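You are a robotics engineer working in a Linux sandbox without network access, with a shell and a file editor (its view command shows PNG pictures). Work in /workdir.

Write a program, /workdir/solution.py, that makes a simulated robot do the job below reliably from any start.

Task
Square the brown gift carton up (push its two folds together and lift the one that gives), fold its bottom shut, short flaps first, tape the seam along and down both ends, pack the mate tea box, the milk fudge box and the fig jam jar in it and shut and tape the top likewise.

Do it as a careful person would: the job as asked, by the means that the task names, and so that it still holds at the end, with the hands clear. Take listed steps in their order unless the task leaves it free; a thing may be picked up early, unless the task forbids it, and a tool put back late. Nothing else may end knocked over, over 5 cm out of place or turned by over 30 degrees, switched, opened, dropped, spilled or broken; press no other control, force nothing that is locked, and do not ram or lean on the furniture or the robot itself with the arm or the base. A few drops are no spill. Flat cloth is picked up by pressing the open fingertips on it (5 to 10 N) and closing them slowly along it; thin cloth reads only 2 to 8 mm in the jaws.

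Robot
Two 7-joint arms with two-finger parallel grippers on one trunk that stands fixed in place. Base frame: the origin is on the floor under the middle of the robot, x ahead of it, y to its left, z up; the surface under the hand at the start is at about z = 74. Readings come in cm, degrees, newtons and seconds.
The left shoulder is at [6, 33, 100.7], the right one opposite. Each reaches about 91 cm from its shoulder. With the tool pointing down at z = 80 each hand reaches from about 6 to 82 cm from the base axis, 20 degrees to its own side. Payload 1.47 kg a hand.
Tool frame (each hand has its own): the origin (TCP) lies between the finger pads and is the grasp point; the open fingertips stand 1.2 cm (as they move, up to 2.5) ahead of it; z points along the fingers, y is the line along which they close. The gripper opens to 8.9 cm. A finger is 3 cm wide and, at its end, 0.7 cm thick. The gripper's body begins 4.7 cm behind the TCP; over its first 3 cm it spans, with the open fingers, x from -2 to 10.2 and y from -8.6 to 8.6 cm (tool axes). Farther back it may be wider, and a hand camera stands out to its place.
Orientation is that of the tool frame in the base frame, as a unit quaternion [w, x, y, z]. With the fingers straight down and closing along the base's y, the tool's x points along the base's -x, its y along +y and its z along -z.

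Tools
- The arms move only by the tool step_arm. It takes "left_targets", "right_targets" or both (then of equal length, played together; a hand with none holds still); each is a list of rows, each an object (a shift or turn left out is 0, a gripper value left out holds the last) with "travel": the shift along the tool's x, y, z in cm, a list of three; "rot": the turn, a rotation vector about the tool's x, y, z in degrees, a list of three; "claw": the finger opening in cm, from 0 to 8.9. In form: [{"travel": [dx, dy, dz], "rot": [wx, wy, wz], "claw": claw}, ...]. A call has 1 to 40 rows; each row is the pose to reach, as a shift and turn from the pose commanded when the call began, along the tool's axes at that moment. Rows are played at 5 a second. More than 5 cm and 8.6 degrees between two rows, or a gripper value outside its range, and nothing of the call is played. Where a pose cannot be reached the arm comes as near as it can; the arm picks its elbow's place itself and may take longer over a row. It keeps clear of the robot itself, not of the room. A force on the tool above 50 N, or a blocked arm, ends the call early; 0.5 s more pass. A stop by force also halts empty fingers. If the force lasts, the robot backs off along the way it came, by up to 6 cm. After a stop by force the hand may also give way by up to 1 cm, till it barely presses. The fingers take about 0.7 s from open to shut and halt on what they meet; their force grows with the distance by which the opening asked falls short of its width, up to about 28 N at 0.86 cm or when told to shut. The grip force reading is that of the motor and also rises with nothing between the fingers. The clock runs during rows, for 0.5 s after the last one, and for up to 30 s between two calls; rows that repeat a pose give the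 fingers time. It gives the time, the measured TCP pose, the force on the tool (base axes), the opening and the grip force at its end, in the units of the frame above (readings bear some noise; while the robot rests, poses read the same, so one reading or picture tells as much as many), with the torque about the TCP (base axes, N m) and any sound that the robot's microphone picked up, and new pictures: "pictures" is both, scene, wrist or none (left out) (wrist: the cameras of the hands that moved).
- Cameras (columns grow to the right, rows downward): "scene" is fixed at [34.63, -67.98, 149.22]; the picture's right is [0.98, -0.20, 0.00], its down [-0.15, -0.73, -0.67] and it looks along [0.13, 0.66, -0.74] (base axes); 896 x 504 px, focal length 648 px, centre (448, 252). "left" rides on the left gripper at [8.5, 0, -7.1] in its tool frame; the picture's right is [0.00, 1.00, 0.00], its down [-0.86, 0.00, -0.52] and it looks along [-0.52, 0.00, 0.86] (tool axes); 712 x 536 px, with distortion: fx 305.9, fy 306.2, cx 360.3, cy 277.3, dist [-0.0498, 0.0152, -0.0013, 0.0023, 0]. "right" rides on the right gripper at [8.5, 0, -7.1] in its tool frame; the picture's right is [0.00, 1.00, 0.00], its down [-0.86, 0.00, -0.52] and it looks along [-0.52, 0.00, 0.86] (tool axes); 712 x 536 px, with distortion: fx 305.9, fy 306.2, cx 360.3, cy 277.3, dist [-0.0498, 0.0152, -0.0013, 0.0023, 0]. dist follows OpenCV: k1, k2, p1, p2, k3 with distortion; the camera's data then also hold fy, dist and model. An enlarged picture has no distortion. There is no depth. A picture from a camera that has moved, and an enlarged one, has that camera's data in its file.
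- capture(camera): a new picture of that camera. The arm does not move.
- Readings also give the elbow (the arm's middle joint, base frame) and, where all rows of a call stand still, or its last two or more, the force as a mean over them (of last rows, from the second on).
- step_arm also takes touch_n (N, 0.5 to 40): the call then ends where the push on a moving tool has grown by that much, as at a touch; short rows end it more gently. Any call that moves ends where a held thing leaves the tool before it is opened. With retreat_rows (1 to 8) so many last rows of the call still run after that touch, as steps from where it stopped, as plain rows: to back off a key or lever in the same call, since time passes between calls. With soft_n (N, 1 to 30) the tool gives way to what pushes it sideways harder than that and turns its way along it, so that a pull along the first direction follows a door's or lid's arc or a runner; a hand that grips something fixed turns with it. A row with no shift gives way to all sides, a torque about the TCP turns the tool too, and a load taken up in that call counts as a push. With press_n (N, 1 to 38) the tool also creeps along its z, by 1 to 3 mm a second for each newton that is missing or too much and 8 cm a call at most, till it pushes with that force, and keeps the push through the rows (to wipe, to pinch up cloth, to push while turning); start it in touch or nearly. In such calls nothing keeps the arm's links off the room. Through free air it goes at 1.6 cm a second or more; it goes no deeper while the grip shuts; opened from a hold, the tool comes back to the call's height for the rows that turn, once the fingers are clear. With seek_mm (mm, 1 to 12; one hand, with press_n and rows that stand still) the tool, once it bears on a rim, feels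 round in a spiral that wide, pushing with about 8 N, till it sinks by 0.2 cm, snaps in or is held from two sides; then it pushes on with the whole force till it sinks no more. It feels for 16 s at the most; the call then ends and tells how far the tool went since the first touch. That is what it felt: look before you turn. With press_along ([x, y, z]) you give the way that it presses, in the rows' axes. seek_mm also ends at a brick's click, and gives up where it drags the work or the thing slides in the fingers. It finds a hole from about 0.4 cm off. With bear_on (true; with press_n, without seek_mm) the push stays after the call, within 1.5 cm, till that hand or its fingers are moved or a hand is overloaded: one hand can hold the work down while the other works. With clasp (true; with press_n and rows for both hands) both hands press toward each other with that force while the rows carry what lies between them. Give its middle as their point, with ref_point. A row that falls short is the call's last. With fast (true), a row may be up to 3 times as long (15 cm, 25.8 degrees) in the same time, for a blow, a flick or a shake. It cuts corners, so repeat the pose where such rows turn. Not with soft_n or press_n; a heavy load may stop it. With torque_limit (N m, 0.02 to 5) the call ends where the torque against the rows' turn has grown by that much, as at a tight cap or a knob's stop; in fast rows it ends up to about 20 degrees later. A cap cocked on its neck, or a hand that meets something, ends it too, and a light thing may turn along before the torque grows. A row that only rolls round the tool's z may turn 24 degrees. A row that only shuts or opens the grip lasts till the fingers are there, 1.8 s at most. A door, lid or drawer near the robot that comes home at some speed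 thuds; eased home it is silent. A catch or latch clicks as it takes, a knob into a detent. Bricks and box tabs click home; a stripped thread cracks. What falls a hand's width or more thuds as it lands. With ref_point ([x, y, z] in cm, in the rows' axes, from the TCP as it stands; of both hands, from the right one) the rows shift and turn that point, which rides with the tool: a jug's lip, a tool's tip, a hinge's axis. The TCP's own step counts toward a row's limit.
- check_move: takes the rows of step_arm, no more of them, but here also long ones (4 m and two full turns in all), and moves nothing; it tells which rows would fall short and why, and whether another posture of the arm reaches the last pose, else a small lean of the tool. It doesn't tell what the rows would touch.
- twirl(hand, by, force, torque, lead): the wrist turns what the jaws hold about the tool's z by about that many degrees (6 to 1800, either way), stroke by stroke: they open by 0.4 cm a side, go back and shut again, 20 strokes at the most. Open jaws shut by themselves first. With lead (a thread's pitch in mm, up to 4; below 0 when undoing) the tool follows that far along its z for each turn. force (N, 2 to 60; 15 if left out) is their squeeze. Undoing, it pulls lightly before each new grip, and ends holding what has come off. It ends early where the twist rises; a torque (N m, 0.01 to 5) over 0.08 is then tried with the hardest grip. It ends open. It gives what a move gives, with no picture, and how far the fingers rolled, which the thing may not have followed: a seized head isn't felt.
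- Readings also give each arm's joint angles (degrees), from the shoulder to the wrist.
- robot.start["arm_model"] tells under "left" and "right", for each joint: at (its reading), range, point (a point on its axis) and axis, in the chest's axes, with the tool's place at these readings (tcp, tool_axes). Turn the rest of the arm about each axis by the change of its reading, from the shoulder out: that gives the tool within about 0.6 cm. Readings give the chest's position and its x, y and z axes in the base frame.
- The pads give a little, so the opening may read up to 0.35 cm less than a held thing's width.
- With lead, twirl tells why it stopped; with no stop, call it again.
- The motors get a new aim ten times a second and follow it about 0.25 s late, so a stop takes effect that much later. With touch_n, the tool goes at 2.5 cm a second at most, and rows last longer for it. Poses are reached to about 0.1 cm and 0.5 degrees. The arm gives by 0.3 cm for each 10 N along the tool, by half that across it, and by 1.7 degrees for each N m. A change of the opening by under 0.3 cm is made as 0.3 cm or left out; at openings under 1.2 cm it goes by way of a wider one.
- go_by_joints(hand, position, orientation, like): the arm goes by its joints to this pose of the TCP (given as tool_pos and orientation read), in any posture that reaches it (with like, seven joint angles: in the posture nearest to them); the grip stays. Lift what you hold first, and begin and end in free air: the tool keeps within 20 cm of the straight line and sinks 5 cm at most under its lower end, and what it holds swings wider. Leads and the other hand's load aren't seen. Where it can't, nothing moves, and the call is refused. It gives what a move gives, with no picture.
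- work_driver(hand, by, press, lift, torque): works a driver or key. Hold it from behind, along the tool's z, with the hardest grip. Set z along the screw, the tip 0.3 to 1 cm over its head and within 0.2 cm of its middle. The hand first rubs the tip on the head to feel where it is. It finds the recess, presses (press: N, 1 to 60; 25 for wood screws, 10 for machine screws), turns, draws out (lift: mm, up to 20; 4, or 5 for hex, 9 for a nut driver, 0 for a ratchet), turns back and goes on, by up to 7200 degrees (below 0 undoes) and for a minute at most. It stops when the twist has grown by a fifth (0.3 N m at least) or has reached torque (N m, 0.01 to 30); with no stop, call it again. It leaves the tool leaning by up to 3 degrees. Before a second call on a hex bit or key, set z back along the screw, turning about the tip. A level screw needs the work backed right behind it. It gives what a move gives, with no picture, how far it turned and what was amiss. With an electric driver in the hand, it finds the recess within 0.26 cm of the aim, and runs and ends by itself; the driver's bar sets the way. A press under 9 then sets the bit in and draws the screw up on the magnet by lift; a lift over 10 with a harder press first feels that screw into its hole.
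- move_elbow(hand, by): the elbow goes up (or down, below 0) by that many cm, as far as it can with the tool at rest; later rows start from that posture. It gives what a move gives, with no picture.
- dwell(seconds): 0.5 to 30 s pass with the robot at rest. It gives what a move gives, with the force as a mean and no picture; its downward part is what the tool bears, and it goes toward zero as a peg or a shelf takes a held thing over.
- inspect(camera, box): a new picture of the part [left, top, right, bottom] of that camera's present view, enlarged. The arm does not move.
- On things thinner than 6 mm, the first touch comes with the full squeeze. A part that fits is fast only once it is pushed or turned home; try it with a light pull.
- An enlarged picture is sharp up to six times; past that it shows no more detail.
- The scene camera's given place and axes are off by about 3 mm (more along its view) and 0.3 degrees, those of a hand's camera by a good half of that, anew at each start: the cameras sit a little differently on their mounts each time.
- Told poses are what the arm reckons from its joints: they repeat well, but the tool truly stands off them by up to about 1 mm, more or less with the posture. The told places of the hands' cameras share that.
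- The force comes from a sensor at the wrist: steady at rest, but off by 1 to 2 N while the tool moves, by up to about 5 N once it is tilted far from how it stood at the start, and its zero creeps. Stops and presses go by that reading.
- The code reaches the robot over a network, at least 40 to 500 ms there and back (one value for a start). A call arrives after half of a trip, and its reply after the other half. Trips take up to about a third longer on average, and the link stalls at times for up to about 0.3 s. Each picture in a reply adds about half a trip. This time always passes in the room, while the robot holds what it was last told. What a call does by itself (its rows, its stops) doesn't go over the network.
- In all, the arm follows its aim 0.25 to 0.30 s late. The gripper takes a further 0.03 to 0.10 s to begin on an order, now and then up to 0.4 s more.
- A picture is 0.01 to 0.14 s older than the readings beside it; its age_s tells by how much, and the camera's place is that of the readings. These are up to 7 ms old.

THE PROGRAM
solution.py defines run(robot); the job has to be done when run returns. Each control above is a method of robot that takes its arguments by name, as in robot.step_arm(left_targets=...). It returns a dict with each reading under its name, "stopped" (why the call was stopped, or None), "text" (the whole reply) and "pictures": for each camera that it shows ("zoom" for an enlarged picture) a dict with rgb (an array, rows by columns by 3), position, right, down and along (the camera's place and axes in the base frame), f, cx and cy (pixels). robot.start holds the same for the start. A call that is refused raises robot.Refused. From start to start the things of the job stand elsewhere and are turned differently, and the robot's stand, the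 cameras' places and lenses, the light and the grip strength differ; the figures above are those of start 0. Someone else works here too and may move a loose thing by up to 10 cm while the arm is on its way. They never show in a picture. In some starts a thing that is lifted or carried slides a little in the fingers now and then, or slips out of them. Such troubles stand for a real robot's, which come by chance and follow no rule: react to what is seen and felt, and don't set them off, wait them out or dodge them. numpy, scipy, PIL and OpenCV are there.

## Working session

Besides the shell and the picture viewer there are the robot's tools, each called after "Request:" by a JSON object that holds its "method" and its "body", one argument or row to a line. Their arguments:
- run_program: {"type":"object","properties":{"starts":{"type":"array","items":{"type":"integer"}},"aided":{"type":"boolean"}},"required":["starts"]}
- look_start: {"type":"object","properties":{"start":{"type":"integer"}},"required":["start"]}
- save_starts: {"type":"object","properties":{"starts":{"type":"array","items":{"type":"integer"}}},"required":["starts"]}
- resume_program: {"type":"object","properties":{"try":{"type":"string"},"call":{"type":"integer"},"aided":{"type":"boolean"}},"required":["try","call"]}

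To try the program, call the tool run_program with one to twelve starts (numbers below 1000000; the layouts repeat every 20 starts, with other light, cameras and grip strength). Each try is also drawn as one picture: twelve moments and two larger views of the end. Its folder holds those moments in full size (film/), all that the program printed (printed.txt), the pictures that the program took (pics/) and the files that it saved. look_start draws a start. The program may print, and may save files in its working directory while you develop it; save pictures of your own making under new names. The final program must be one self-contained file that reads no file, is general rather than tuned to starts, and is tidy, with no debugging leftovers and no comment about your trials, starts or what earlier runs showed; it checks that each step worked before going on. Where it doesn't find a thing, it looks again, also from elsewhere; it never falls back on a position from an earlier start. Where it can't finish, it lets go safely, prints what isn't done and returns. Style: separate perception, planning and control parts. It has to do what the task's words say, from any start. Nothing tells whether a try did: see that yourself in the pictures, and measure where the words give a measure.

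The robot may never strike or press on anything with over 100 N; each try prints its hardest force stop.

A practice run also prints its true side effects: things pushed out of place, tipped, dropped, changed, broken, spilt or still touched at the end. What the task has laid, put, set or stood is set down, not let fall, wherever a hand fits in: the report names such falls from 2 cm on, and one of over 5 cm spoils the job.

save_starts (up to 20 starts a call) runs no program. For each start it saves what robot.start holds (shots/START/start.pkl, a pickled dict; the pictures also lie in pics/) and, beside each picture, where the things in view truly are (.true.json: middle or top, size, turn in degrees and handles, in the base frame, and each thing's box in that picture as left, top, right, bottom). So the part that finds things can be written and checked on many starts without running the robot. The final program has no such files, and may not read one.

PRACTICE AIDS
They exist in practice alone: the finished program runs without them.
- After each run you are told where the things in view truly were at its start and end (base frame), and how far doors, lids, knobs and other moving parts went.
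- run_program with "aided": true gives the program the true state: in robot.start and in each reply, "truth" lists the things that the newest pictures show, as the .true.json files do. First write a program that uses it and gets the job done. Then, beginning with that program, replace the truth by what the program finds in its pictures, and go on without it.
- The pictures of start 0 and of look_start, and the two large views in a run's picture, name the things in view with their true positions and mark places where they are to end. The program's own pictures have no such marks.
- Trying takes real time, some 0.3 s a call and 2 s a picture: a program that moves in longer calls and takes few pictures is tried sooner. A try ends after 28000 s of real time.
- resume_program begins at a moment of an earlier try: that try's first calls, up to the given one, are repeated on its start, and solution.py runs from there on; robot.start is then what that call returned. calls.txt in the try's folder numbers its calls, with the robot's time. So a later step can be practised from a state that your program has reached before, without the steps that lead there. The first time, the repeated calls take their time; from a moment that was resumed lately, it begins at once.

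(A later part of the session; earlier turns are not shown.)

Request:
{"method": "run_program", "body": {
  "starts": [40,41,42,43,44,45,46,47,48,49,50,51]
}}

```text
start 40: the program ran to its end; ended at 1889 s after 925 calls; force stops 0; side effects: none; picture: runs/045_start40/film.png
truly, at the start (base frame, cm): brown gift carton middle [47.9, -6.3, 74.2], turned -110.0 degrees; mate tea box middle [42.2, 16.9, 76.0], turned -154.0 degrees; brown gift carton inside top [43.7, -4.8, 82.8], turned -110.0 degrees; milk fudge box middle [54.4, 27.4, 75.5], turned 64.0 degrees; fig jam jar middle [41.1, 29.4, 77.0], turned -80.0 degrees; brown gift carton back bottom flap middle [33.4, -19.1, 75.2], turned to 0.0 degrees (shut 90.0, open 0.0); brown gift carton front bottom flap middle [39.1, -3.1, 74.2], turned to 0.0 degrees (shut 90.0, open 0.0); brown gift carton back wall middle [42.2, -22.3, 75.2], turned to 178.0 degrees (shut 90.0, open 0.0); brown gift carton left bottom flap middle [40.7, 0.1, 74.9], turned to 0.0 degrees (shut 90.0, open 0.0); brown gift carton right bottom flap middle [32.6, -22.5, 74.5], turned to -0.0 degrees (shut 90.0, open 0.0); brown gift carton left wall middle [49.1, -3.0, 74.9], turned to 2.0 degrees (shut 90.0, open 0.0); brown gift carton right wall middle [41.0, -25.6, 74.5], turned to 2.0 degrees (shut 90.0, open 0.0); brown gift carton back top flap middle [51.0, -25.4, 75.2], turned to 0.0 degrees (shut 90.0, open 0.0); brown gift carton front top flap middle [56.8, -9.4, 74.2], turned to 0.0 degrees (shut 90.0, open 0.0); brown gift carton left top flap middle [57.6, -6.0, 74.9], turned to 0.0 degrees (shut 90.0, open 0.0); brown gift carton right top flap middle [49.5, -28.6, 74.5], turned to -0.0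 degrees (shut 90.0, open 0.0)
truly, at the end (base frame, cm): brown gift carton middle [54.9, -14.9, 79.2], turned -90.0 degrees; brown gift carton right top flap middle [46.2, -22.9, 83.9], turned to 90.0 degrees (shut 90.0, open 0.0); brown gift carton left top flap middle [46.4, -7.1, 83.9], turned to 90.0 degrees (shut 90.0, open 0.0); brown gift carton right wall middle [46.2, -27.2, 79.2], turned to 89.2 degrees (shut 90.0, open 0.0); brown gift carton left wall middle [46.3, -2.8, 79.2], turned to 89.2 degrees (shut 90.0, open 0.0); red tape gun middle [48.0, -49.5, 76.9], turned 12.0 degrees; brown gift carton back top flap middle [41.9, -15.1, 84.3], turned to 90.3 degrees (shut 90.0, open 0.0); brown gift carton front top flap middle [50.6, -14.9, 84.3], turned to 90.3 degrees (shut 90.0, open 0.0)
truly, parts that move: brown gift carton back bottom flap turns from 90 (shut) to 0 (open) degrees: 0 at the start, -0.5 to 90.3 on the way, 90 at the end; brown gift carton front bottom flap turns from 90 (shut) to 0 (open) degrees: 0 at the start, 0 to 90.3 on the way, 90 at the end; brown gift carton back wall turns from 90 (shut) to 0 (open) degrees: 178 at the start, 48.4 to 178 on the way, 90.8 at the end; brown gift carton left bottom flap turns from 90 (shut) to 0 (open) degrees: 0 at the start, 0 to 116.1 on the way, 89.7 at the end; brown gift carton right bottom flap turns from 90 (shut) to 0 (open) degrees: -0 at the start, -0 to 117.5 on the way, 89.7 at the end; brown gift carton left wall turns from 90 (shut) to 0 (open) degrees: 2 at the start, 2 to 131.6 on the way, 89.2 at the end; brown gift carton right wall turns from 90 (shut) to 0 (open) degrees: 2 at the start, 2 to 131.6 on the way, 89.2 at the end; brown gift carton back top flap turns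 from 90 (shut) to 0 (open) degrees: 0 at the start, -0.4 to 90.3 on the way, 90.3 at the end
Trying to square the carton up: it has not stayed square
The job is done.

start 41: the program ran to its end; ended at 1553 s after 834 calls; force stops 0; side effects: none; picture: runs/045_start41/film.png
truly, at the start (base frame, cm): brown gift carton middle [54.4, -16.8, 74.2], turned -72.0 degrees; mate tea box middle [60.3, 11.2, 76.0], turned 132.0 degrees; brown gift carton inside top [50.1, -18.2, 82.8], turned -72.0 degrees; milk fudge box middle [46.7, 13.6, 75.5], turned -18.0 degrees; fig jam jar middle [70.1, -3.4, 77.0], turned -109.0 degrees; brown gift carton left bottom flap middle [44.7, -16.2, 74.9], turned to 0.0 degrees (shut 90.0, open 0.0); brown gift carton front bottom flap middle [45.4, -19.7, 74.2], turned to 0.0 degrees (shut 90.0, open 0.0); brown gift carton back bottom flap middle [50.6, -35.8, 75.2], turned to 0.0 degrees (shut 90.0, open 0.0); brown gift carton left wall middle [53.3, -13.4, 74.9], turned to 2.0 degrees (shut 90.0, open 0.0); brown gift carton right bottom flap middle [52.1, -39.1, 74.5], turned to -0.0 degrees (shut 90.0, open 0.0); brown gift carton back wall middle [59.6, -33.0, 75.2], turned to 178.0 degrees (shut 90.0, open 0.0); brown gift carton right wall middle [60.6, -36.3, 74.5], turned to 2.0 degrees (shut 90.0, open 0.0); brown gift carton left top flap middle [61.9, -10.7, 74.9], turned to 0.0 degrees (shut 90.0, open 0.0); brown gift carton front top flap middle [63.3, -13.9, 74.2], turned to 0.0 degrees (shut 90.0, open 0.0)
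truly, at the end (base frame, cm): brown gift carton middle [58.2, -19.3, 79.2], turned -91.0 degrees; brown gift carton right top flap middle [49.3, -27.2, 83.9], turned to 90.0 degrees (shut 90.0, open 0.0); brown gift carton left top flap middle [49.8, -11.4, 83.9], turned to 90.0 degrees (shut 90.0, open 0.0); brown gift carton right wall middle [49.3, -31.5, 79.2], turned to 88.5 degrees (shut 90.0, open 0.0); brown gift carton left wall middle [49.7, -7.1, 79.2], turned to 88.5 degrees (shut 90.0, open 0.0); brown gift carton back top flap middle [45.1, -19.4, 84.3], turned to 90.3 degrees (shut 90.0, open 0.0); brown gift carton front top flap middle [53.9, -19.2, 84.3], turned to 90.3 degrees (shut 90.0, open 0.0)
truly, parts that move: brown gift carton left bottom flap turns from 90 (shut) to 0 (open) degrees: 0 at the start, 0 to 116.8 on the way, 89.7 at the end; brown gift carton front bottom flap turns from 90 (shut) to 0 (open) degrees: 0 at the start, 0 to 90.3 on the way, 90 at the end; brown gift carton back bottom flap turns from 90 (shut) to 0 (open) degrees: 0 at the start, -0.3 to 90.3 on the way, 90 at the end; brown gift carton left wall turns from 90 (shut) to 0 (open) degrees: 2 at the start, 2 to 131.9 on the way, 88.5 at the end; brown gift carton right bottom flap turns from 90 (shut) to 0 (open) degrees: -0 at the start, -0 to 117.2 on the way, 89.7 at the end; brown gift carton back wall turns from 90 (shut) to 0 (open) degrees: 178 at the start, 48.1 to 178 on the way, 91.5 at the end; brown gift carton right wall turns from 90 (shut) to 0 (open) degrees: 2 at the start, 2 to 131.9 on the way, 88.5 at the end; brown gift carton left top flap turns from 90 (shut) to 0 (open) degrees: 0 at the start, 0 to 117 on the way, 90 at the end
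The job is done.

start 42: the program ran to its end; ended at 1576 s after 900 calls; force stops 0; side effects: none; picture: runs/045_start42/film.png
truly, at the start (base frame, cm): brown gift carton middle [38.1, -10.9, 74.2], turned -78.0 degrees; mate tea box middle [42.3, 16.2, 76.0], turned -124.0 degrees; brown gift carton inside top [33.8, -11.8, 82.8], turned -78.0 degrees; milk fudge box middle [53.6, 19.9, 75.5], turned -122.0 degrees; fig jam jar middle [54.3, 3.1, 77.0], turned -73.0 degrees; brown gift carton back wall middle [41.7, -27.5, 75.2], turned to 178.0 degrees (shut 90.0, open 0.0); brown gift carton back top flap middle [50.9, -25.5, 75.2], turned to 0.0 degrees (shut 90.0, open 0.0); brown gift carton left wall middle [37.4, -7.4, 74.9], turned to 2.0 degrees (shut 90.0, open 0.0); brown gift carton front top flap middle [47.3, -8.9, 74.2], turned to 0.0 degrees (shut 90.0, open 0.0); brown gift carton left top flap middle [46.2, -5.5, 74.9], turned to 0.0 degrees (shut 90.0, open 0.0); brown gift carton right wall middle [42.4, -30.9, 74.5], turned to 2.0 degrees (shut 90.0, open 0.0); brown gift carton back bottom flap middle [32.5, -29.4, 75.2], turned to 0.0 degrees (shut 90.0, open 0.0); brown gift carton right top flap middle [51.2, -29.0, 74.5], turned to -0.0 degrees (shut 90.0, open 0.0); brown gift carton front bottom flap middle [29.0, -12.8, 74.2], turned to 0.0 degrees (shut 90.0, open 0.0); brown gift carton left bottom flap middle [28.6, -9.3, 74.9], turned to 0.0 degrees (shut 90.0, open 0.0); brown gift carton right bottom flap middle [33.6, -32.8, 74.5], turned to -0.0 degrees (shut 90.0, open 0.0)
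truly, at the end (base frame, cm): brown gift carton middle [54.6, -18.7, 79.2], turned -91.0 degrees; brown gift carton right top flap middle [45.8, -26.6, 83.9], turned to 90.0 degrees (shut 90.0, open 0.0); brown gift carton left top flap middle [46.1, -10.8, 83.9], turned to 90.0 degrees (shut 90.0, open 0.0); brown gift carton right wall middle [45.8, -30.9, 79.2], turned to 88.9 degrees (shut 90.0, open 0.0); brown gift carton left wall middle [46.1, -6.5, 79.2], turned to 88.9 degrees (shut 90.0, open 0.0); brown gift carton back top flap middle [41.6, -18.8, 84.3], turned to 90.3 degrees (shut 90.0, open 0.0); red tape gun middle [43.5, -58.2, 76.9], turned 14.0 degrees; brown gift carton front top flap middle [50.3, -18.6, 84.3], turned to 90.3 degrees (shut 90.0, open 0.0)
truly, parts that move: brown gift carton back wall turns from 90 (shut) to 0 (open) degrees: 178 at the start, 47.2 to 178 on the way, 91.1 at the end; brown gift carton back top flap turns from 90 (shut) to 0 (open) degrees: 0 at the start, -0.3 to 90.3 on the way, 90.3 at the end; brown gift carton left wall turns from 90 (shut) to 0 (open) degrees: 2 at the start, 2 to 132.8 on the way, 88.9 at the end; brown gift carton front top flap turns from 90 (shut) to 0 (open) degrees: 0 at the start, -1.2 to 90.3 on the way, 90.3 at the end; brown gift carton left top flap turns from 90 (shut) to 0 (open) degrees: 0 at the start, 0 to 118 on the way, 90 at the end; brown gift carton right wall turns from 90 (shut) to 0 (open) degrees: 2 at the start, 2 to 132.8 on the way, 88.9 at the end; brown gift carton back bottom flap turns from 90 (shut) to 0 (open) degrees: 0 at the start, -0.3 to 90.3 on the way, 90 at the end; brown gift carton right top flap turns from 90 (shut) to 0 (open) degrees: -0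 at the start, -0 to 113.6 on the way, 90 at the end
Trying to turn it round and tape the bottom's other half: the tape gun has slipped from the hand
Trying to pack the fudge box: a move was stopped: stopped in row 4 (left hand): the held thing left the tool; the commanded pose is now the measured one
The job is done.

start 43: the program ran to its end; ended at 1708 s after 838 calls; force stops 0; side effects: none; picture: runs/045_start43/film.png
truly, at the start (base frame, cm): brown gift carton middle [41.0, -14.7, 74.2], turned -81.0 degrees; mate tea box middle [34.6, 9.1, 76.0], turned 20.0 degrees; brown gift carton inside top [36.6, -15.4, 82.8], turned -81.0 degrees; milk fudge box middle [56.4, 11.9, 75.5], turned -72.0 degrees; fig jam jar middle [46.4, 11.6, 77.0], turned 8.0 degrees; brown gift carton back wall middle [43.6, -31.5, 75.2], turned to 178.0 degrees (shut 90.0, open 0.0); brown gift carton back bottom flap middle [34.3, -33.0, 75.2], turned to 0.0 degrees (shut 90.0, open 0.0); brown gift carton front bottom flap middle [31.7, -16.2, 74.2], turned to 0.0 degrees (shut 90.0, open 0.0); brown gift carton left wall middle [40.5, -11.2, 74.9], turned to 2.0 degrees (shut 90.0, open 0.0); brown gift carton back top flap middle [52.9, -30.1, 75.2], turned to 0.0 degrees (shut 90.0, open 0.0); brown gift carton left bottom flap middle [31.6, -12.6, 74.9], turned to 0.0 degrees (shut 90.0, open 0.0); brown gift carton front top flap middle [50.3, -13.3, 74.2], turned to 0.0 degrees (shut 90.0, open 0.0); brown gift carton left top flap middle [49.3, -9.9, 74.9], turned to 0.0 degrees (shut 90.0, open 0.0); leaflet middle [72.7, -22.8, 87.3], turned -99.0 degrees
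truly, at the end (base frame, cm): brown gift carton middle [54.6, -21.0, 79.2], turned -91.0 degrees; brown gift carton right top flap middle [45.7, -29.0, 83.9], turned to 90.0 degrees (shut 90.0, open 0.0); brown gift carton left top flap middle [46.3, -13.2, 83.9], turned to 90.0 degrees (shut 90.0, open 0.0); brown gift carton right wall middle [45.7, -33.3, 79.2], turned to 88.1 degrees (shut 90.0, open 0.0); brown gift carton left wall middle [46.2, -8.9, 79.2], turned to 88.1 degrees (shut 90.0, open 0.0); red tape gun middle [43.5, -58.7, 76.9], turned 13.0 degrees; brown gift carton back top flap middle [41.6, -21.3, 84.3], turned to 90.3 degrees (shut 90.0, open 0.0); brown gift carton front top flap middle [50.3, -20.9, 84.3], turned to 90.3 degrees (shut 90.0, open 0.0)
truly, parts that move: brown gift carton back wall turns from 90 (shut) to 0 (open) degrees: 178 at the start, 47.8 to 178 on the way, 91.9 at the end; brown gift carton back bottom flap turns from 90 (shut) to 0 (open) degrees: 0 at the start, -0.1 to 90.3 on the way, 90 at the end; brown gift carton front bottom flap turns from 90 (shut) to 0 (open) degrees: 0 at the start, 0 to 90.3 on the way, 90 at the end; brown gift carton left wall turns from 90 (shut) to 0 (open) degrees: 2 at the start, 2 to 132.2 on the way, 88.1 at the end; brown gift carton back top flap turns from 90 (shut) to 0 (open) degrees: 0 at the start, -0.1 to 90.3 on the way, 90.3 at the end; brown gift carton left bottom flap turns from 90 (shut) to 0 (open) degrees: 0 at the start, 0 to 116.9 on the way, 89.7 at the end; brown gift carton front top flap turns from 90 (shut) to 0 (open) degrees: 0 at the start, -1.4 to 90.3 on the way, 90.3 at the end; brown gift carton left top flap turns from 90 (shut) to 0 (open)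 degrees: 0 at the start, 0 to 117.7 on the way, 90 at the end
The job is done.

start 44: the program ran to its end; ended at 1487 s after 846 calls; force stops 0; side effects: none; picture: runs/045_start44/film.png
truly, at the start (base frame, cm): brown gift carton middle [39.3, -16.2, 74.2], turned -60.0 degrees; mate tea box middle [32.4, 7.2, 76.0], turned 96.0 degrees; brown gift carton inside top [35.4, -18.4, 82.8], turned -60.0 degrees; milk fudge box middle [62.1, 5.2, 75.5], turned -92.0 degrees; fig jam jar middle [55.0, 21.2, 77.0], turned -141.0 degrees; brown gift carton back bottom flap middle [39.7, -35.6, 75.2], turned to 0.0 degrees (shut 90.0, open 0.0); brown gift carton back wall middle [47.8, -30.9, 75.2], turned to 178.0 degrees (shut 90.0, open 0.0); brown gift carton front bottom flap middle [31.1, -20.9, 74.2], turned to 0.0 degrees (shut 90.0, open 0.0); brown gift carton left bottom flap middle [29.7, -17.7, 74.9], turned to 0.0 degrees (shut 90.0, open 0.0); brown gift carton right bottom flap middle [41.8, -38.4, 74.5], turned to -0.0 degrees (shut 90.0, open 0.0); brown gift carton left wall middle [37.5, -13.1, 74.9], turned to 2.0 degrees (shut 90.0, open 0.0); brown gift carton right wall middle [49.6, -33.9, 74.5], turned to 2.0 degrees (shut 90.0, open 0.0); brown gift carton left top flap middle [45.3, -8.6, 74.9], turned to 0.0 degrees (shut 90.0, open 0.0); brown gift carton back top flap middle [55.9, -26.1, 75.2], turned to 0.0 degrees (shut 90.0, open 0.0); brown gift carton front top flap middle [47.4, -11.5, 74.2], turned to 0.0 degrees (shut 90.0, open 0.0); brown gift carton right top flap middle [57.3, -29.4, 74.5], turned to -0.0 degrees (shut 90.0, open 0.0)
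truly, at the end (base frame, cm): brown gift carton middle [54.8, -20.9, 79.2], turned -91.0 degrees; brown gift carton right top flap middle [45.9, -28.8, 83.9], turned to 90.0 degrees (shut 90.0, open 0.0); brown gift carton left top flap middle [46.3, -13.1, 83.9], turned to 90.0 degrees (shut 90.0, open 0.0); brown gift carton right wall middle [45.9, -33.1, 79.2], turned to 88.8 degrees (shut 90.0, open 0.0); brown gift carton left wall middle [46.3, -8.7, 79.2], turned to 88.8 degrees (shut 90.0, open 0.0); brown gift carton back top flap middle [41.7, -21.0, 84.3], turned to 90.3 degrees (shut 90.0, open 0.0); red tape gun middle [48.5, -59.0, 76.9], turned 12.0 degrees; brown gift carton front top flap middle [50.5, -20.8, 84.3], turned to 90.3 degrees (shut 90.0, open 0.0)
truly, parts that move: brown gift carton back bottom flap turns from 90 (shut) to 0 (open) degrees: 0 at the start, -0.3 to 90.3 on the way, 90 at the end; brown gift carton back wall turns from 90 (shut) to 0 (open) degrees: 178 at the start, 47.7 to 178 on the way, 91.2 at the end; brown gift carton front bottom flap turns from 90 (shut) to 0 (open) degrees: 0 at the start, 0 to 90.3 on the way, 90 at the end; brown gift carton left bottom flap turns from 90 (shut) to 0 (open) degrees: 0 at the start, 0 to 115.2 on the way, 89.7 at the end; brown gift carton right bottom flap turns from 90 (shut) to 0 (open) degrees: -0 at the start, -0 to 118.6 on the way, 89.7 at the end; brown gift carton left wall turns from 90 (shut) to 0 (open) degrees: 2 at the start, 2 to 132.3 on the way, 88.8 at the end; brown gift carton right wall turns from 90 (shut) to 0 (open) degrees: 2 at the start, 2 to 132.3 on the way, 88.8 at the end; brown gift carton left top flap turns from 90 (shut) to 0 (open) degrees: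 0 at the start, 0 to 116.9 on the way, 90 at the end
The job is done.

start 45: the program ran to its end; ended at 1639 s after 895 calls; force stops 0; side effects: none; picture: runs/045_start45/film.png
truly, at the start (base frame, cm): brown gift carton middle [53.6, -15.7, 74.2], turned -88.0 degrees; mate tea box middle [49.5, 15.6, 76.0], turned 128.0 degrees; brown gift carton inside top [49.2, -15.9, 82.8], turned -88.0 degrees; milk fudge box middle [63.8, 7.6, 75.5], turned -148.0 degrees; fig jam jar middle [33.6, 8.4, 77.0], turned 157.0 degrees; brown gift carton left bottom flap middle [44.5, -12.5, 74.9], turned to 0.0 degrees (shut 90.0, open 0.0); brown gift carton left wall middle [53.5, -12.2, 74.9], turned to 2.0 degrees (shut 90.0, open 0.0); brown gift carton back bottom flap middle [44.9, -33.0, 75.2], turned to 0.0 degrees (shut 90.0, open 0.0); brown gift carton front bottom flap middle [44.3, -16.1, 74.2], turned to 0.0 degrees (shut 90.0, open 0.0); brown gift carton right bottom flap middle [45.4, -36.5, 74.5], turned to -0.0 degrees (shut 90.0, open 0.0); brown gift carton back wall middle [54.3, -32.7, 75.2], turned to 178.0 degrees (shut 90.0, open 0.0); brown gift carton left top flap middle [62.5, -11.9, 74.9], turned to 0.0 degrees (shut 90.0, open 0.0); brown gift carton right wall middle [54.4, -36.2, 74.5], turned to 2.0 degrees (shut 90.0, open 0.0); brown gift carton front top flap middle [63.0, -15.4, 74.2], turned to 0.0 degrees (shut 90.0, open 0.0); brown gift carton back top flap middle [63.6, -32.3, 75.2], turned to 0.0 degrees (shut 90.0, open 0.0); brown gift carton right top flap middle [63.4, -35.9, 74.5], turned to -0.0 degrees (shut 90.0, open 0.0)
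truly, at the end (base frame, cm): brown gift carton middle [54.6, -20.9, 79.2], turned -91.0 degrees; brown gift carton left top flap middle [46.2, -13.1, 83.9], turned to 90.0 degrees (shut 90.0, open 0.0); brown gift carton right top flap middle [45.7, -28.8, 83.9], turned to 90.0 degrees (shut 90.0, open 0.0); brown gift carton left wall middle [46.2, -8.8, 79.2], turned to 88.2 degrees (shut 90.0, open 0.0); brown gift carton right wall middle [45.7, -33.1, 79.2], turned to 88.2 degrees (shut 90.0, open 0.0); brown gift carton back top flap middle [41.6, -21.1, 84.3], turned to 90.3 degrees (shut 90.0, open 0.0); brown gift carton front top flap middle [50.3, -20.8, 84.3], turned to 90.3 degrees (shut 90.0, open 0.0); red tape gun middle [54.1, -58.3, 76.9], turned 12.0 degrees
truly, parts that move: brown gift carton left bottom flap turns from 90 (shut) to 0 (open) degrees: 0 at the start, 0 to 116.6 on the way, 89.7 at the end; brown gift carton left wall turns from 90 (shut) to 0 (open) degrees: 2 at the start, 2 to 131.8 on the way, 88.2 at the end; brown gift carton back bottom flap turns from 90 (shut) to 0 (open) degrees: 0 at the start, -1 to 90.3 on the way, 90 at the end; brown gift carton front bottom flap turns from 90 (shut) to 0 (open) degrees: 0 at the start, 0 to 90.3 on the way, 90 at the end; brown gift carton right bottom flap turns from 90 (shut) to 0 (open) degrees: -0 at the start, -0 to 117.2 on the way, 89.7 at the end; brown gift carton back wall turns from 90 (shut) to 0 (open) degrees: 178 at the start, 48.2 to 178 on the way, 91.8 at the end; brown gift carton left top flap turns from 90 (shut) to 0 (open) degrees: 0 at the start, 0 to 116.6 on the way, 90 at the end; brown gift carton right wall turns from 90 (shut) to 0 (open) degrees: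 2 at the start, 2 to 131.8 on the way, 88.2 at the end
Trying to shut the bottom and tape one half: the tape gun has slipped from the hand
Trying to shut the bottom and tape one half: the tape gun has slipped from the hand
The job is done.

start 46: the program ran to its end; ended at 1869 s after 908 calls; force stops 0; side effects: none; picture: runs/045_start46/film.png
truly, at the start (base frame, cm): brown gift carton middle [57.9, -9.8, 74.2], turned -97.0 degrees; mate tea box middle [60.3, 10.8, 76.0], turned -65.0 degrees; brown gift carton inside top [53.4, -9.3, 82.8], turned -97.0 degrees; milk fudge box middle [60.1, 26.9, 75.5], turned -85.0 degrees; fig jam jar middle [50.9, 21.8, 77.0], turned -102.0 degrees; brown gift carton front bottom flap middle [48.5, -8.7, 74.2], turned to 0.0 degrees (shut 90.0, open 0.0); brown gift carton left bottom flap middle [49.3, -5.3, 74.9], turned to 0.0 degrees (shut 90.0, open 0.0); brown gift carton back bottom flap middle [46.6, -25.6, 75.2], turned to 0.0 degrees (shut 90.0, open 0.0); brown gift carton left wall middle [58.3, -6.3, 74.9], turned to 2.0 degrees (shut 90.0, open 0.0); brown gift carton right bottom flap middle [46.6, -29.1, 74.5], turned to -0.0 degrees (shut 90.0, open 0.0); brown gift carton back wall middle [55.9, -26.7, 75.2], turned to 178.0 degrees (shut 90.0, open 0.0); brown gift carton right wall middle [55.5, -30.2, 74.5], turned to 2.0 degrees (shut 90.0, open 0.0); brown gift carton left top flap middle [67.2, -7.3, 74.9], turned to 0.0 degrees (shut 90.0, open 0.0); brown gift carton front top flap middle [67.2, -10.9, 74.2], turned to 0.0 degrees (shut 90.0, open 0.0); brown gift carton back top flap middle [65.2, -27.7, 75.2], turned to 0.0 degrees (shut 90.0, open 0.0); brown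 gift carton right top flap middle [64.5, -31.2, 74.5], turned to -0.0 degrees (shut 90.0, open 0.0)
truly, at the end (base frame, cm): brown gift carton middle [56.8, -18.2, 79.2], turned -92.0 degrees; brown gift carton right top flap middle [47.8, -26.1, 83.9], turned to 90.0 degrees (shut 90.0, open 0.0); brown gift carton left top flap middle [48.5, -10.4, 83.9], turned to 90.0 degrees (shut 90.0, open 0.0); brown gift carton right wall middle [47.8, -30.4, 79.2], turned to 88.2 degrees (shut 90.0, open 0.0); brown gift carton left wall middle [48.4, -6.0, 79.2], turned to 88.2 degrees (shut 90.0, open 0.0); brown gift carton back top flap middle [43.8, -18.4, 84.3], turned to 90.3 degrees (shut 90.0, open 0.0); brown gift carton front top flap middle [52.5, -18.1, 84.3], turned to 90.3 degrees (shut 90.0, open 0.0); red tape gun middle [58.9, -53.2, 76.9], turned 11.0 degrees
truly, parts that move: brown gift carton front bottom flap turns from 90 (shut) to 0 (open) degrees: 0 at the start, 0 to 90.3 on the way, 90 at the end; brown gift carton left bottom flap turns from 90 (shut) to 0 (open) degrees: 0 at the start, 0 to 116.2 on the way, 89.7 at the end; brown gift carton back bottom flap turns from 90 (shut) to 0 (open) degrees: 0 at the start, -0.1 to 90.3 on the way, 90 at the end; brown gift carton left wall turns from 90 (shut) to 0 (open) degrees: 2 at the start, 2 to 131.7 on the way, 88.2 at the end; brown gift carton right bottom flap turns from 90 (shut) to 0 (open) degrees: -0 at the start, -0 to 116.8 on the way, 89.7 at the end; brown gift carton back wall turns from 90 (shut) to 0 (open) degrees: 178 at the start, 48.3 to 178 on the way, 91.8 at the end; brown gift carton right wall turns from 90 (shut) to 0 (open) degrees: 2 at the start, 2 to 131.7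 on the way, 88.2 at the end; brown gift carton left top flap turns from 90 (shut) to 0 (open) degrees: 0 at the start, 0 to 117.9 on the way, 90 at the end
Trying to square the carton up: a finger came down on something
Trying to square the carton up: a finger came down on something
Trying to turn it round and tape the bottom's other half: the tape has gaps
The job is done.

start 47: the program ran to its end; ended at 1044 s after 611 calls; force stops 0; side effects: none; picture: runs/045_start47/film.png
truly, at the start (base frame, cm): brown gift carton middle [57.0, -12.5, 74.2], turned -86.0 degrees; mate tea box middle [71.8, 16.6, 76.0], turned -176.0 degrees; brown gift carton inside top [52.6, -12.8, 82.8], turned -86.0 degrees; milk fudge box middle [72.4, 8.0, 75.5], turned 5.0 degrees; fig jam jar middle [61.0, 7.3, 77.0], turned -173.0 degrees; brown gift carton front bottom flap middle [47.6, -13.1, 74.2], turned to 0.0 degrees (shut 90.0, open 0.0); brown gift carton left bottom flap middle [47.8, -9.6, 74.9], turned to 0.0 degrees (shut 90.0, open 0.0); brown gift carton back bottom flap middle [48.7, -30.1, 75.2], turned to 0.0 degrees (shut 90.0, open 0.0); brown gift carton right bottom flap middle [49.4, -33.6, 74.5], turned to -0.0 degrees (shut 90.0, open 0.0); brown gift carton left wall middle [56.8, -9.0, 74.9], turned to 2.0 degrees (shut 90.0, open 0.0); brown gift carton back wall middle [58.1, -29.5, 75.2], turned to 178.0 degrees (shut 90.0, open 0.0); brown gift carton right wall middle [58.3, -33.0, 74.5], turned to 2.0 degrees (shut 90.0, open 0.0); brown gift carton left top flap middle [65.8, -8.5, 74.9], turned to 0.0 degrees (shut 90.0, open 0.0); brown gift carton front top flap middle [66.4, -11.9, 74.2], turned to 0.0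 degrees (shut 90.0, open 0.0); brown gift carton back top flap middle [67.5, -28.9, 75.2], turned to 0.0 degrees (shut 90.0, open 0.0); brown gift carton right top flap middle [67.3, -32.4, 74.5], turned to -0.0 degrees (shut 90.0, open 0.0)
truly, at the end (base frame, cm): brown gift carton middle [39.3, -15.3, 79.2], turned 89.0 degrees; mate tea box middle [47.8, -20.7, 76.7], turned -126.0 degrees; brown gift carton inside top [48.0, -15.4, 74.8], turned 89.0 degrees; milk fudge box middle [72.4, 8.0, 75.5], turned 5.0 degrees; fig jam jar middle [61.6, 8.5, 77.0], turned 170.0 degrees; brown gift carton left top flap middle [47.9, -27.3, 88.2], turned to -0.0 degrees (shut 90.0, open 0.0); brown gift carton right top flap middle [48.2, -2.9, 88.2], turned to -0.0 degrees (shut 90.0, open 0.0); brown gift carton front top flap middle [39.4, -15.3, 88.6], turned to 0.6 degrees (shut 90.0, open 0.0); brown gift carton left wall middle [47.9, -27.3, 79.2], turned to 87.8 degrees (shut 90.0, open 0.0); brown gift carton right wall middle [48.2, -2.9, 79.2], turned to 87.8 degrees (shut 90.0, open 0.0); brown gift carton back top flap middle [56.7, -14.9, 88.6], turned to 0.6 degrees (shut 90.0, open 0.0)
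truly, parts that move: brown gift carton front bottom flap turns from 90 (shut) to 0 (open) degrees: 0 at the start, 0 to 90.3 on the way, 90.2 at the end; brown gift carton left bottom flap turns from 90 (shut) to 0 (open) degrees: 0 at the start, 0 to 117.4 on the way, 89.9 at the end; brown gift carton back bottom flap turns from 90 (shut) to 0 (open) degrees: 0 at the start, -0.1 to 90.3 on the way, 90.2 at the end; brown gift carton right bottom flap turns from 90 (shut) to 0 (open) degrees: -0 at the start, -0 to 115.2 on the way, 89.9 at the end; brown gift carton left wall turns from 90 (shut) to 0 (open) degrees: 2 at the start, 2 to 132.1 on the way, 87.8 at the end; brown gift carton back wall turns from 90 (shut) to 0 (open) degrees: 178 at the start, 47.9 to 178 on the way, 92.2 at the end; brown gift carton right wall turns from 90 (shut) to 0 (open) degrees: 2 at the start, 2 to 132.1 on the way, 87.8 at the end; brown gift carton left top flap turns from 90 (shut) to 0 (open) degrees: 0 at the start, 0 to 0 on the way, -0 at the end
Trying to pack the fudge box: the fudge box is no longer where it was
Trying to pack the fudge box: the fudge box is no longer where it was
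Trying to pack the fudge box: the fudge box is no longer where it was
Trying to pack the fudge box: the fudge box is no longer where it was
Trying to pack the fudge box: the fudge box is no longer where it was
Not done: pack the fudge box; pack the jam jar; shut the top and tape one half; see the tape gun back in its place; turn it round and tape the top's other half; see the tape gun back in its place

start 48: the program ran to its end; ended at 1492 s after 839 calls; force stops 0; side effects: none; picture: runs/045_start48/film.png
truly, at the start (base frame, cm): brown gift carton middle [49.8, -18.4, 74.2], turned -98.0 degrees; mate tea box middle [51.0, 11.0, 76.0], turned 18.0 degrees; brown gift carton inside top [45.3, -17.7, 82.8], turned -98.0 degrees; milk fudge box middle [65.5, 2.7, 75.5], turned 150.0 degrees; fig jam jar middle [32.8, 7.4, 77.0], turned 49.0 degrees; brown gift carton back wall middle [47.4, -35.2, 75.2], turned to 178.0 degrees (shut 90.0, open 0.0); brown gift carton back top flap middle [56.7, -36.5, 75.2], turned to 0.0 degrees (shut 90.0, open 0.0); brown gift carton back bottom flap middle [38.1, -33.9, 75.2], turned to 0.0 degrees (shut 90.0, open 0.0); brown gift carton front top flap middle [59.1, -19.7, 74.2], turned to 0.0 degrees (shut 90.0, open 0.0); brown gift carton left wall middle [50.3, -14.9, 74.9], turned to 2.0 degrees (shut 90.0, open 0.0); brown gift carton left top flap middle [59.2, -16.2, 74.9], turned to 0.0 degrees (shut 90.0, open 0.0); brown gift carton front bottom flap middle [40.5, -17.1, 74.2], turned to 0.0 degrees (shut 90.0, open 0.0); brown gift carton left bottom flap middle [41.3, -13.6, 74.9], turned to 0.0 degrees (shut 90.0, open 0.0); leaflet middle [81.0, -29.0, 87.3], turned -91.0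 degrees; red tape gun middle [52.9, -58.6, 76.9], turned 10.0 degrees
truly, at the end (base frame, cm): brown gift carton middle [54.5, -20.9, 79.2], turned -91.0 degrees; brown gift carton left top flap middle [46.1, -13.0, 83.9], turned to 90.0 degrees (shut 90.0, open 0.0); brown gift carton right top flap middle [45.5, -28.8, 83.9], turned to 90.0 degrees (shut 90.0, open 0.0); brown gift carton left wall middle [46.1, -8.7, 79.2], turned to 88.5 degrees (shut 90.0, open 0.0); brown gift carton right wall middle [45.5, -33.1, 79.2], turned to 88.5 degrees (shut 90.0, open 0.0); brown gift carton back top flap middle [41.5, -21.0, 84.3], turned to 90.3 degrees (shut 90.0, open 0.0); brown gift carton front top flap middle [50.2, -20.8, 84.3], turned to 90.3 degrees (shut 90.0, open 0.0); red tape gun middle [53.7, -59.0, 76.9], turned 11.0 degrees
truly, parts that move: brown gift carton back wall turns from 90 (shut) to 0 (open) degrees: 178 at the start, 47.7 to 178 on the way, 91.5 at the end; brown gift carton back top flap turns from 90 (shut) to 0 (open) degrees: 0 at the start, -1 to 90.3 on the way, 90.3 at the end; brown gift carton back bottom flap turns from 90 (shut) to 0 (open) degrees: 0 at the start, -1.1 to 90.3 on the way, 90 at the end; brown gift carton front top flap turns from 90 (shut) to 0 (open) degrees: 0 at the start, -1.1 to 90.3 on the way, 90.3 at the end; brown gift carton left wall turns from 90 (shut) to 0 (open) degrees: 2 at the start, 2 to 132.3 on the way, 88.5 at the end; brown gift carton left top flap turns from 90 (shut) to 0 (open) degrees: 0 at the start, 0 to 115.9 on the way, 90 at the end; brown gift carton front bottom flap turns from 90 (shut) to 0 (open) degrees: 0 at the start, 0 to 90.3 on the way, 90 at the end; brown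 gift carton left bottom flap turns from 90 (shut) to 0 (open) degrees: 0 at the start, 0 to 114.5 on the way, 89.7 at the end
The job is done.

start 49: the program ran to its end; ended at 1664 s after 841 calls; force stops 0; side effects: none; picture: runs/045_start49/film.png
truly, at the start (base frame, cm): brown gift carton middle [44.2, -11.7, 74.2], turned -89.0 degrees; mate tea box middle [45.6, 13.9, 76.0], turned -87.0 degrees; brown gift carton inside top [39.7, -11.8, 82.8], turned -89.0 degrees; milk fudge box middle [63.5, 12.4, 75.5], turned 151.0 degrees; fig jam jar middle [25.4, 14.3, 77.0], turned 69.0 degrees; brown gift carton front bottom flap middle [34.8, -11.9, 74.2], turned to 0.0 degrees (shut 90.0, open 0.0); brown gift carton left bottom flap middle [35.1, -8.4, 74.9], turned to 0.0 degrees (shut 90.0, open 0.0); brown gift carton back bottom flap middle [35.2, -28.9, 75.2], turned to 0.0 degrees (shut 90.0, open 0.0); brown gift carton left wall middle [44.1, -8.2, 74.9], turned to 2.0 degrees (shut 90.0, open 0.0); brown gift carton back wall middle [44.6, -28.7, 75.2], turned to 178.0 degrees (shut 90.0, open 0.0); brown gift carton left top flap middle [53.1, -8.0, 74.9], turned to 0.0 degrees (shut 90.0, open 0.0); brown gift carton right bottom flap middle [35.7, -32.4, 74.5], turned to -0.0 degrees (shut 90.0, open 0.0); brown gift carton right wall middle [44.7, -32.2, 74.5], turned to 2.0 degrees (shut 90.0, open 0.0); brown gift carton front top flap middle [53.6, -11.5, 74.2], turned to 0.0 degrees (shut 90.0, open 0.0); brown gift carton back top flap middle [54.0, -28.5, 75.2], turned to 0.0 degrees (shut 90.0, open 0.0); brown gift carton right top flap middle [53.6, -32.0, 74.5], turned to -0.0 degrees (shut 90.0, open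 0.0)
truly, at the end (base frame, cm): brown gift carton middle [51.3, -17.0, 79.2], turned -91.0 degrees; brown gift carton right top flap middle [42.4, -24.9, 83.9], turned to 90.0 degrees (shut 90.0, open 0.0); brown gift carton left top flap middle [42.8, -9.2, 83.9], turned to 90.0 degrees (shut 90.0, open 0.0); brown gift carton left wall middle [42.8, -4.9, 79.2], turned to 88.7 degrees (shut 90.0, open 0.0); brown gift carton right wall middle [42.4, -29.2, 79.2], turned to 88.7 degrees (shut 90.0, open 0.0); brown gift carton back top flap middle [38.2, -17.2, 84.3], turned to 90.3 degrees (shut 90.0, open 0.0); red tape gun middle [43.9, -53.7, 76.9], turned 12.0 degrees; brown gift carton front top flap middle [47.0, -16.9, 84.3], turned to 90.3 degrees (shut 90.0, open 0.0)
truly, parts that move: brown gift carton front bottom flap turns from 90 (shut) to 0 (open) degrees: 0 at the start, 0 to 90.3 on the way, 90 at the end; brown gift carton left bottom flap turns from 90 (shut) to 0 (open) degrees: 0 at the start, 0 to 117.9 on the way, 89.7 at the end; brown gift carton back bottom flap turns from 90 (shut) to 0 (open) degrees: 0 at the start, -0.1 to 90.3 on the way, 90 at the end; brown gift carton left wall turns from 90 (shut) to 0 (open) degrees: 2 at the start, 2 to 132 on the way, 88.7 at the end; brown gift carton back wall turns from 90 (shut) to 0 (open) degrees: 178 at the start, 48 to 178 on the way, 91.3 at the end; brown gift carton left top flap turns from 90 (shut) to 0 (open) degrees: 0 at the start, 0 to 118.2 on the way, 90 at the end; brown gift carton right bottom flap turns from 90 (shut) to 0 (open) degrees: -0 at the start, -0 to 117.7 on the way, 89.7 at the end; brown gift carton right wall turns from 90 (shut) to 0 (open) degrees: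 2 at the start, 2 to 132.1 on the way, 88.7 at the end
The job is done.

start 50: the program ran to its end; ended at 1642 s after 838 calls; force stops 0; side effects: none; picture: runs/045_start50/film.png
truly, at the start (base frame, cm): brown gift carton middle [33.4, -11.5, 74.2], turned -92.0 degrees; mate tea box middle [37.0, 13.2, 76.0], turned 146.0 degrees; brown gift carton inside top [28.9, -11.4, 82.8], turned -92.0 degrees; milk fudge box middle [50.6, 14.7, 75.5], turned 85.0 degrees; fig jam jar middle [25.1, 9.2, 77.0], turned -97.0 degrees; brown gift carton front top flap middle [42.7, -11.9, 74.2], turned to 0.0 degrees (shut 90.0, open 0.0); brown gift carton back top flap middle [42.0, -28.9, 75.2], turned to 0.0 degrees (shut 90.0, open 0.0); brown gift carton left top flap middle [42.5, -8.4, 74.9], turned to 0.0 degrees (shut 90.0, open 0.0); leaflet middle [66.1, -16.9, 87.3], turned -84.0 degrees; brown gift carton back wall middle [32.7, -28.5, 75.2], turned to 178.0 degrees (shut 90.0, open 0.0); brown gift carton left wall middle [33.5, -8.0, 74.9], turned to 2.0 degrees (shut 90.0, open 0.0); brown gift carton left bottom flap middle [24.5, -7.7, 74.9], turned to 0.0 degrees (shut 90.0, open 0.0); brown gift carton front bottom flap middle [24.0, -11.2, 74.2], turned to 0.0 degrees (shut 90.0, open 0.0); brown gift carton back bottom flap middle [23.3, -28.1, 75.2], turned to 0.0 degrees (shut 90.0, open 0.0)
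truly, at the end (base frame, cm): brown gift carton middle [48.4, -17.2, 79.2], turned -92.0 degrees; brown gift carton right top flap middle [39.4, -25.1, 83.9], turned to 90.0 degrees (shut 90.0, open 0.0); brown gift carton left top flap middle [40.1, -9.4, 83.9], turned to 90.0 degrees (shut 90.0, open 0.0); brown gift carton left wall middle [40.0, -5.1, 79.2], turned to 87.8 degrees (shut 90.0, open 0.0); brown gift carton right wall middle [39.4, -29.4, 79.2], turned to 87.8 degrees (shut 90.0, open 0.0); brown gift carton back top flap middle [35.4, -17.4, 84.3], turned to 90.3 degrees (shut 90.0, open 0.0); red tape gun middle [43.1, -53.6, 76.9], turned 13.0 degrees; brown gift carton front top flap middle [44.1, -17.1, 84.3], turned to 90.3 degrees (shut 90.0, open 0.0)
truly, parts that move: brown gift carton front top flap turns from 90 (shut) to 0 (open) degrees: 0 at the start, -1.3 to 90.3 on the way, 90.3 at the end; brown gift carton back top flap turns from 90 (shut) to 0 (open) degrees: 0 at the start, 0 to 90.3 on the way, 90.3 at the end; brown gift carton left top flap turns from 90 (shut) to 0 (open) degrees: 0 at the start, 0 to 119.5 on the way, 90 at the end; brown gift carton back wall turns from 90 (shut) to 0 (open) degrees: 178 at the start, 47.5 to 178 on the way, 92.2 at the end; brown gift carton left wall turns from 90 (shut) to 0 (open) degrees: 2 at the start, 2 to 132.5 on the way, 87.8 at the end; brown gift carton left bottom flap turns from 90 (shut) to 0 (open) degrees: 0 at the start, 0 to 118.2 on the way, 89.7 at the end; brown gift carton front bottom flap turns from 90 (shut) to 0 (open) degrees: 0 at the start, 0 to 90.3 on the way, 90 at the end; brown gift carton back bottom flap turns from 90 (shut) to 0 (open) degrees: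 0 at the start, -0.3 to 90.3 on the way, 90 at the end
The job is done.

start 51: the program ran to its end; ended at 1537 s after 835 calls; force stops 0; side effects: none; picture: runs/045_start51/film.png
truly, at the start (base frame, cm): brown gift carton middle [47.7, -5.6, 74.2], turned -108.0 degrees; mate tea box middle [43.1, 26.8, 76.0], turned 136.0 degrees; brown gift carton inside top [43.4, -4.2, 82.8], turned -108.0 degrees; milk fudge box middle [52.7, 11.9, 75.5], turned 7.0 degrees; fig jam jar middle [38.6, 14.4, 77.0], turned -42.0 degrees; brown gift carton back wall middle [42.5, -21.7, 75.2], turned to 178.0 degrees (shut 90.0, open 0.0); brown gift carton back bottom flap middle [33.6, -18.9, 75.2], turned to 0.0 degrees (shut 90.0, open 0.0); brown gift carton right wall middle [41.5, -25.1, 74.5], turned to 2.0 degrees (shut 90.0, open 0.0); brown gift carton back top flap middle [51.5, -24.6, 75.2], turned to 0.0 degrees (shut 90.0, open 0.0); brown gift carton right bottom flap middle [32.9, -22.4, 74.5], turned to -0.0 degrees (shut 90.0, open 0.0); brown gift carton right top flap middle [50.0, -27.8, 74.5], turned to -0.0 degrees (shut 90.0, open 0.0); brown gift carton left wall middle [48.7, -2.2, 74.9], turned to 2.0 degrees (shut 90.0, open 0.0); brown gift carton front bottom flap middle [38.7, -2.7, 74.2], turned to 0.0 degrees (shut 90.0, open 0.0); brown gift carton front top flap middle [56.6, -8.4, 74.2], turned to 0.0 degrees (shut 90.0, open 0.0); brown gift carton left bottom flap middle [40.1, 0.5, 74.9], turned to 0.0 degrees (shut 90.0, open 0.0); brown gift carton left top flap middle [57.3, -4.9, 74.9], turned to 0.0 degrees (shut 90.0, open 0.0)
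truly, at the end (base frame, cm): brown gift carton middle [54.4, -17.2, 79.2], turned -90.0 degrees; brown gift carton left top flap middle [45.8, -9.4, 83.9], turned to 90.0 degrees (shut 90.0, open 0.0); brown gift carton right top flap middle [45.6, -25.1, 83.9], turned to 90.0 degrees (shut 90.0, open 0.0); brown gift carton left wall middle [45.8, -5.1, 79.2], turned to 89.4 degrees (shut 90.0, open 0.0); brown gift carton right wall middle [45.6, -29.5, 79.2], turned to 89.4 degrees (shut 90.0, open 0.0); brown gift carton back top flap middle [41.3, -17.3, 84.3], turned to 90.3 degrees (shut 90.0, open 0.0); brown gift carton front top flap middle [50.0, -17.2, 84.3], turned to 90.3 degrees (shut 90.0, open 0.0); red tape gun middle [52.8, -53.9, 76.9], turned 11.0 degrees
truly, parts that move: brown gift carton back wall turns from 90 (shut) to 0 (open) degrees: 178 at the start, 48.1 to 178 on the way, 90.6 at the end; brown gift carton back bottom flap turns from 90 (shut) to 0 (open) degrees: 0 at the start, -0.1 to 90.3 on the way, 90 at the end; brown gift carton right wall turns from 90 (shut) to 0 (open) degrees: 2 at the start, 2 to 131.9 on the way, 89.4 at the end; brown gift carton back top flap turns from 90 (shut) to 0 (open) degrees: 0 at the start, -0.5 to 90.3 on the way, 90.3 at the end; brown gift carton right bottom flap turns from 90 (shut) to 0 (open) degrees: -0 at the start, -0 to 119.5 on the way, 89.7 at the end; brown gift carton right top flap turns from 90 (shut) to 0 (open) degrees: -0 at the start, -0 to 113.6 on the way, 90 at the end; brown gift carton left wall turns from 90 (shut) to 0 (open) degrees: 2 at the start, 2 to 131.9 on the way, 89.4 at the end; brown gift carton front bottom flap turns from 90 (shut) to 0 (open)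 degrees: 0 at the start, 0 to 90.3 on the way, 90 at the end
The job is done.
```

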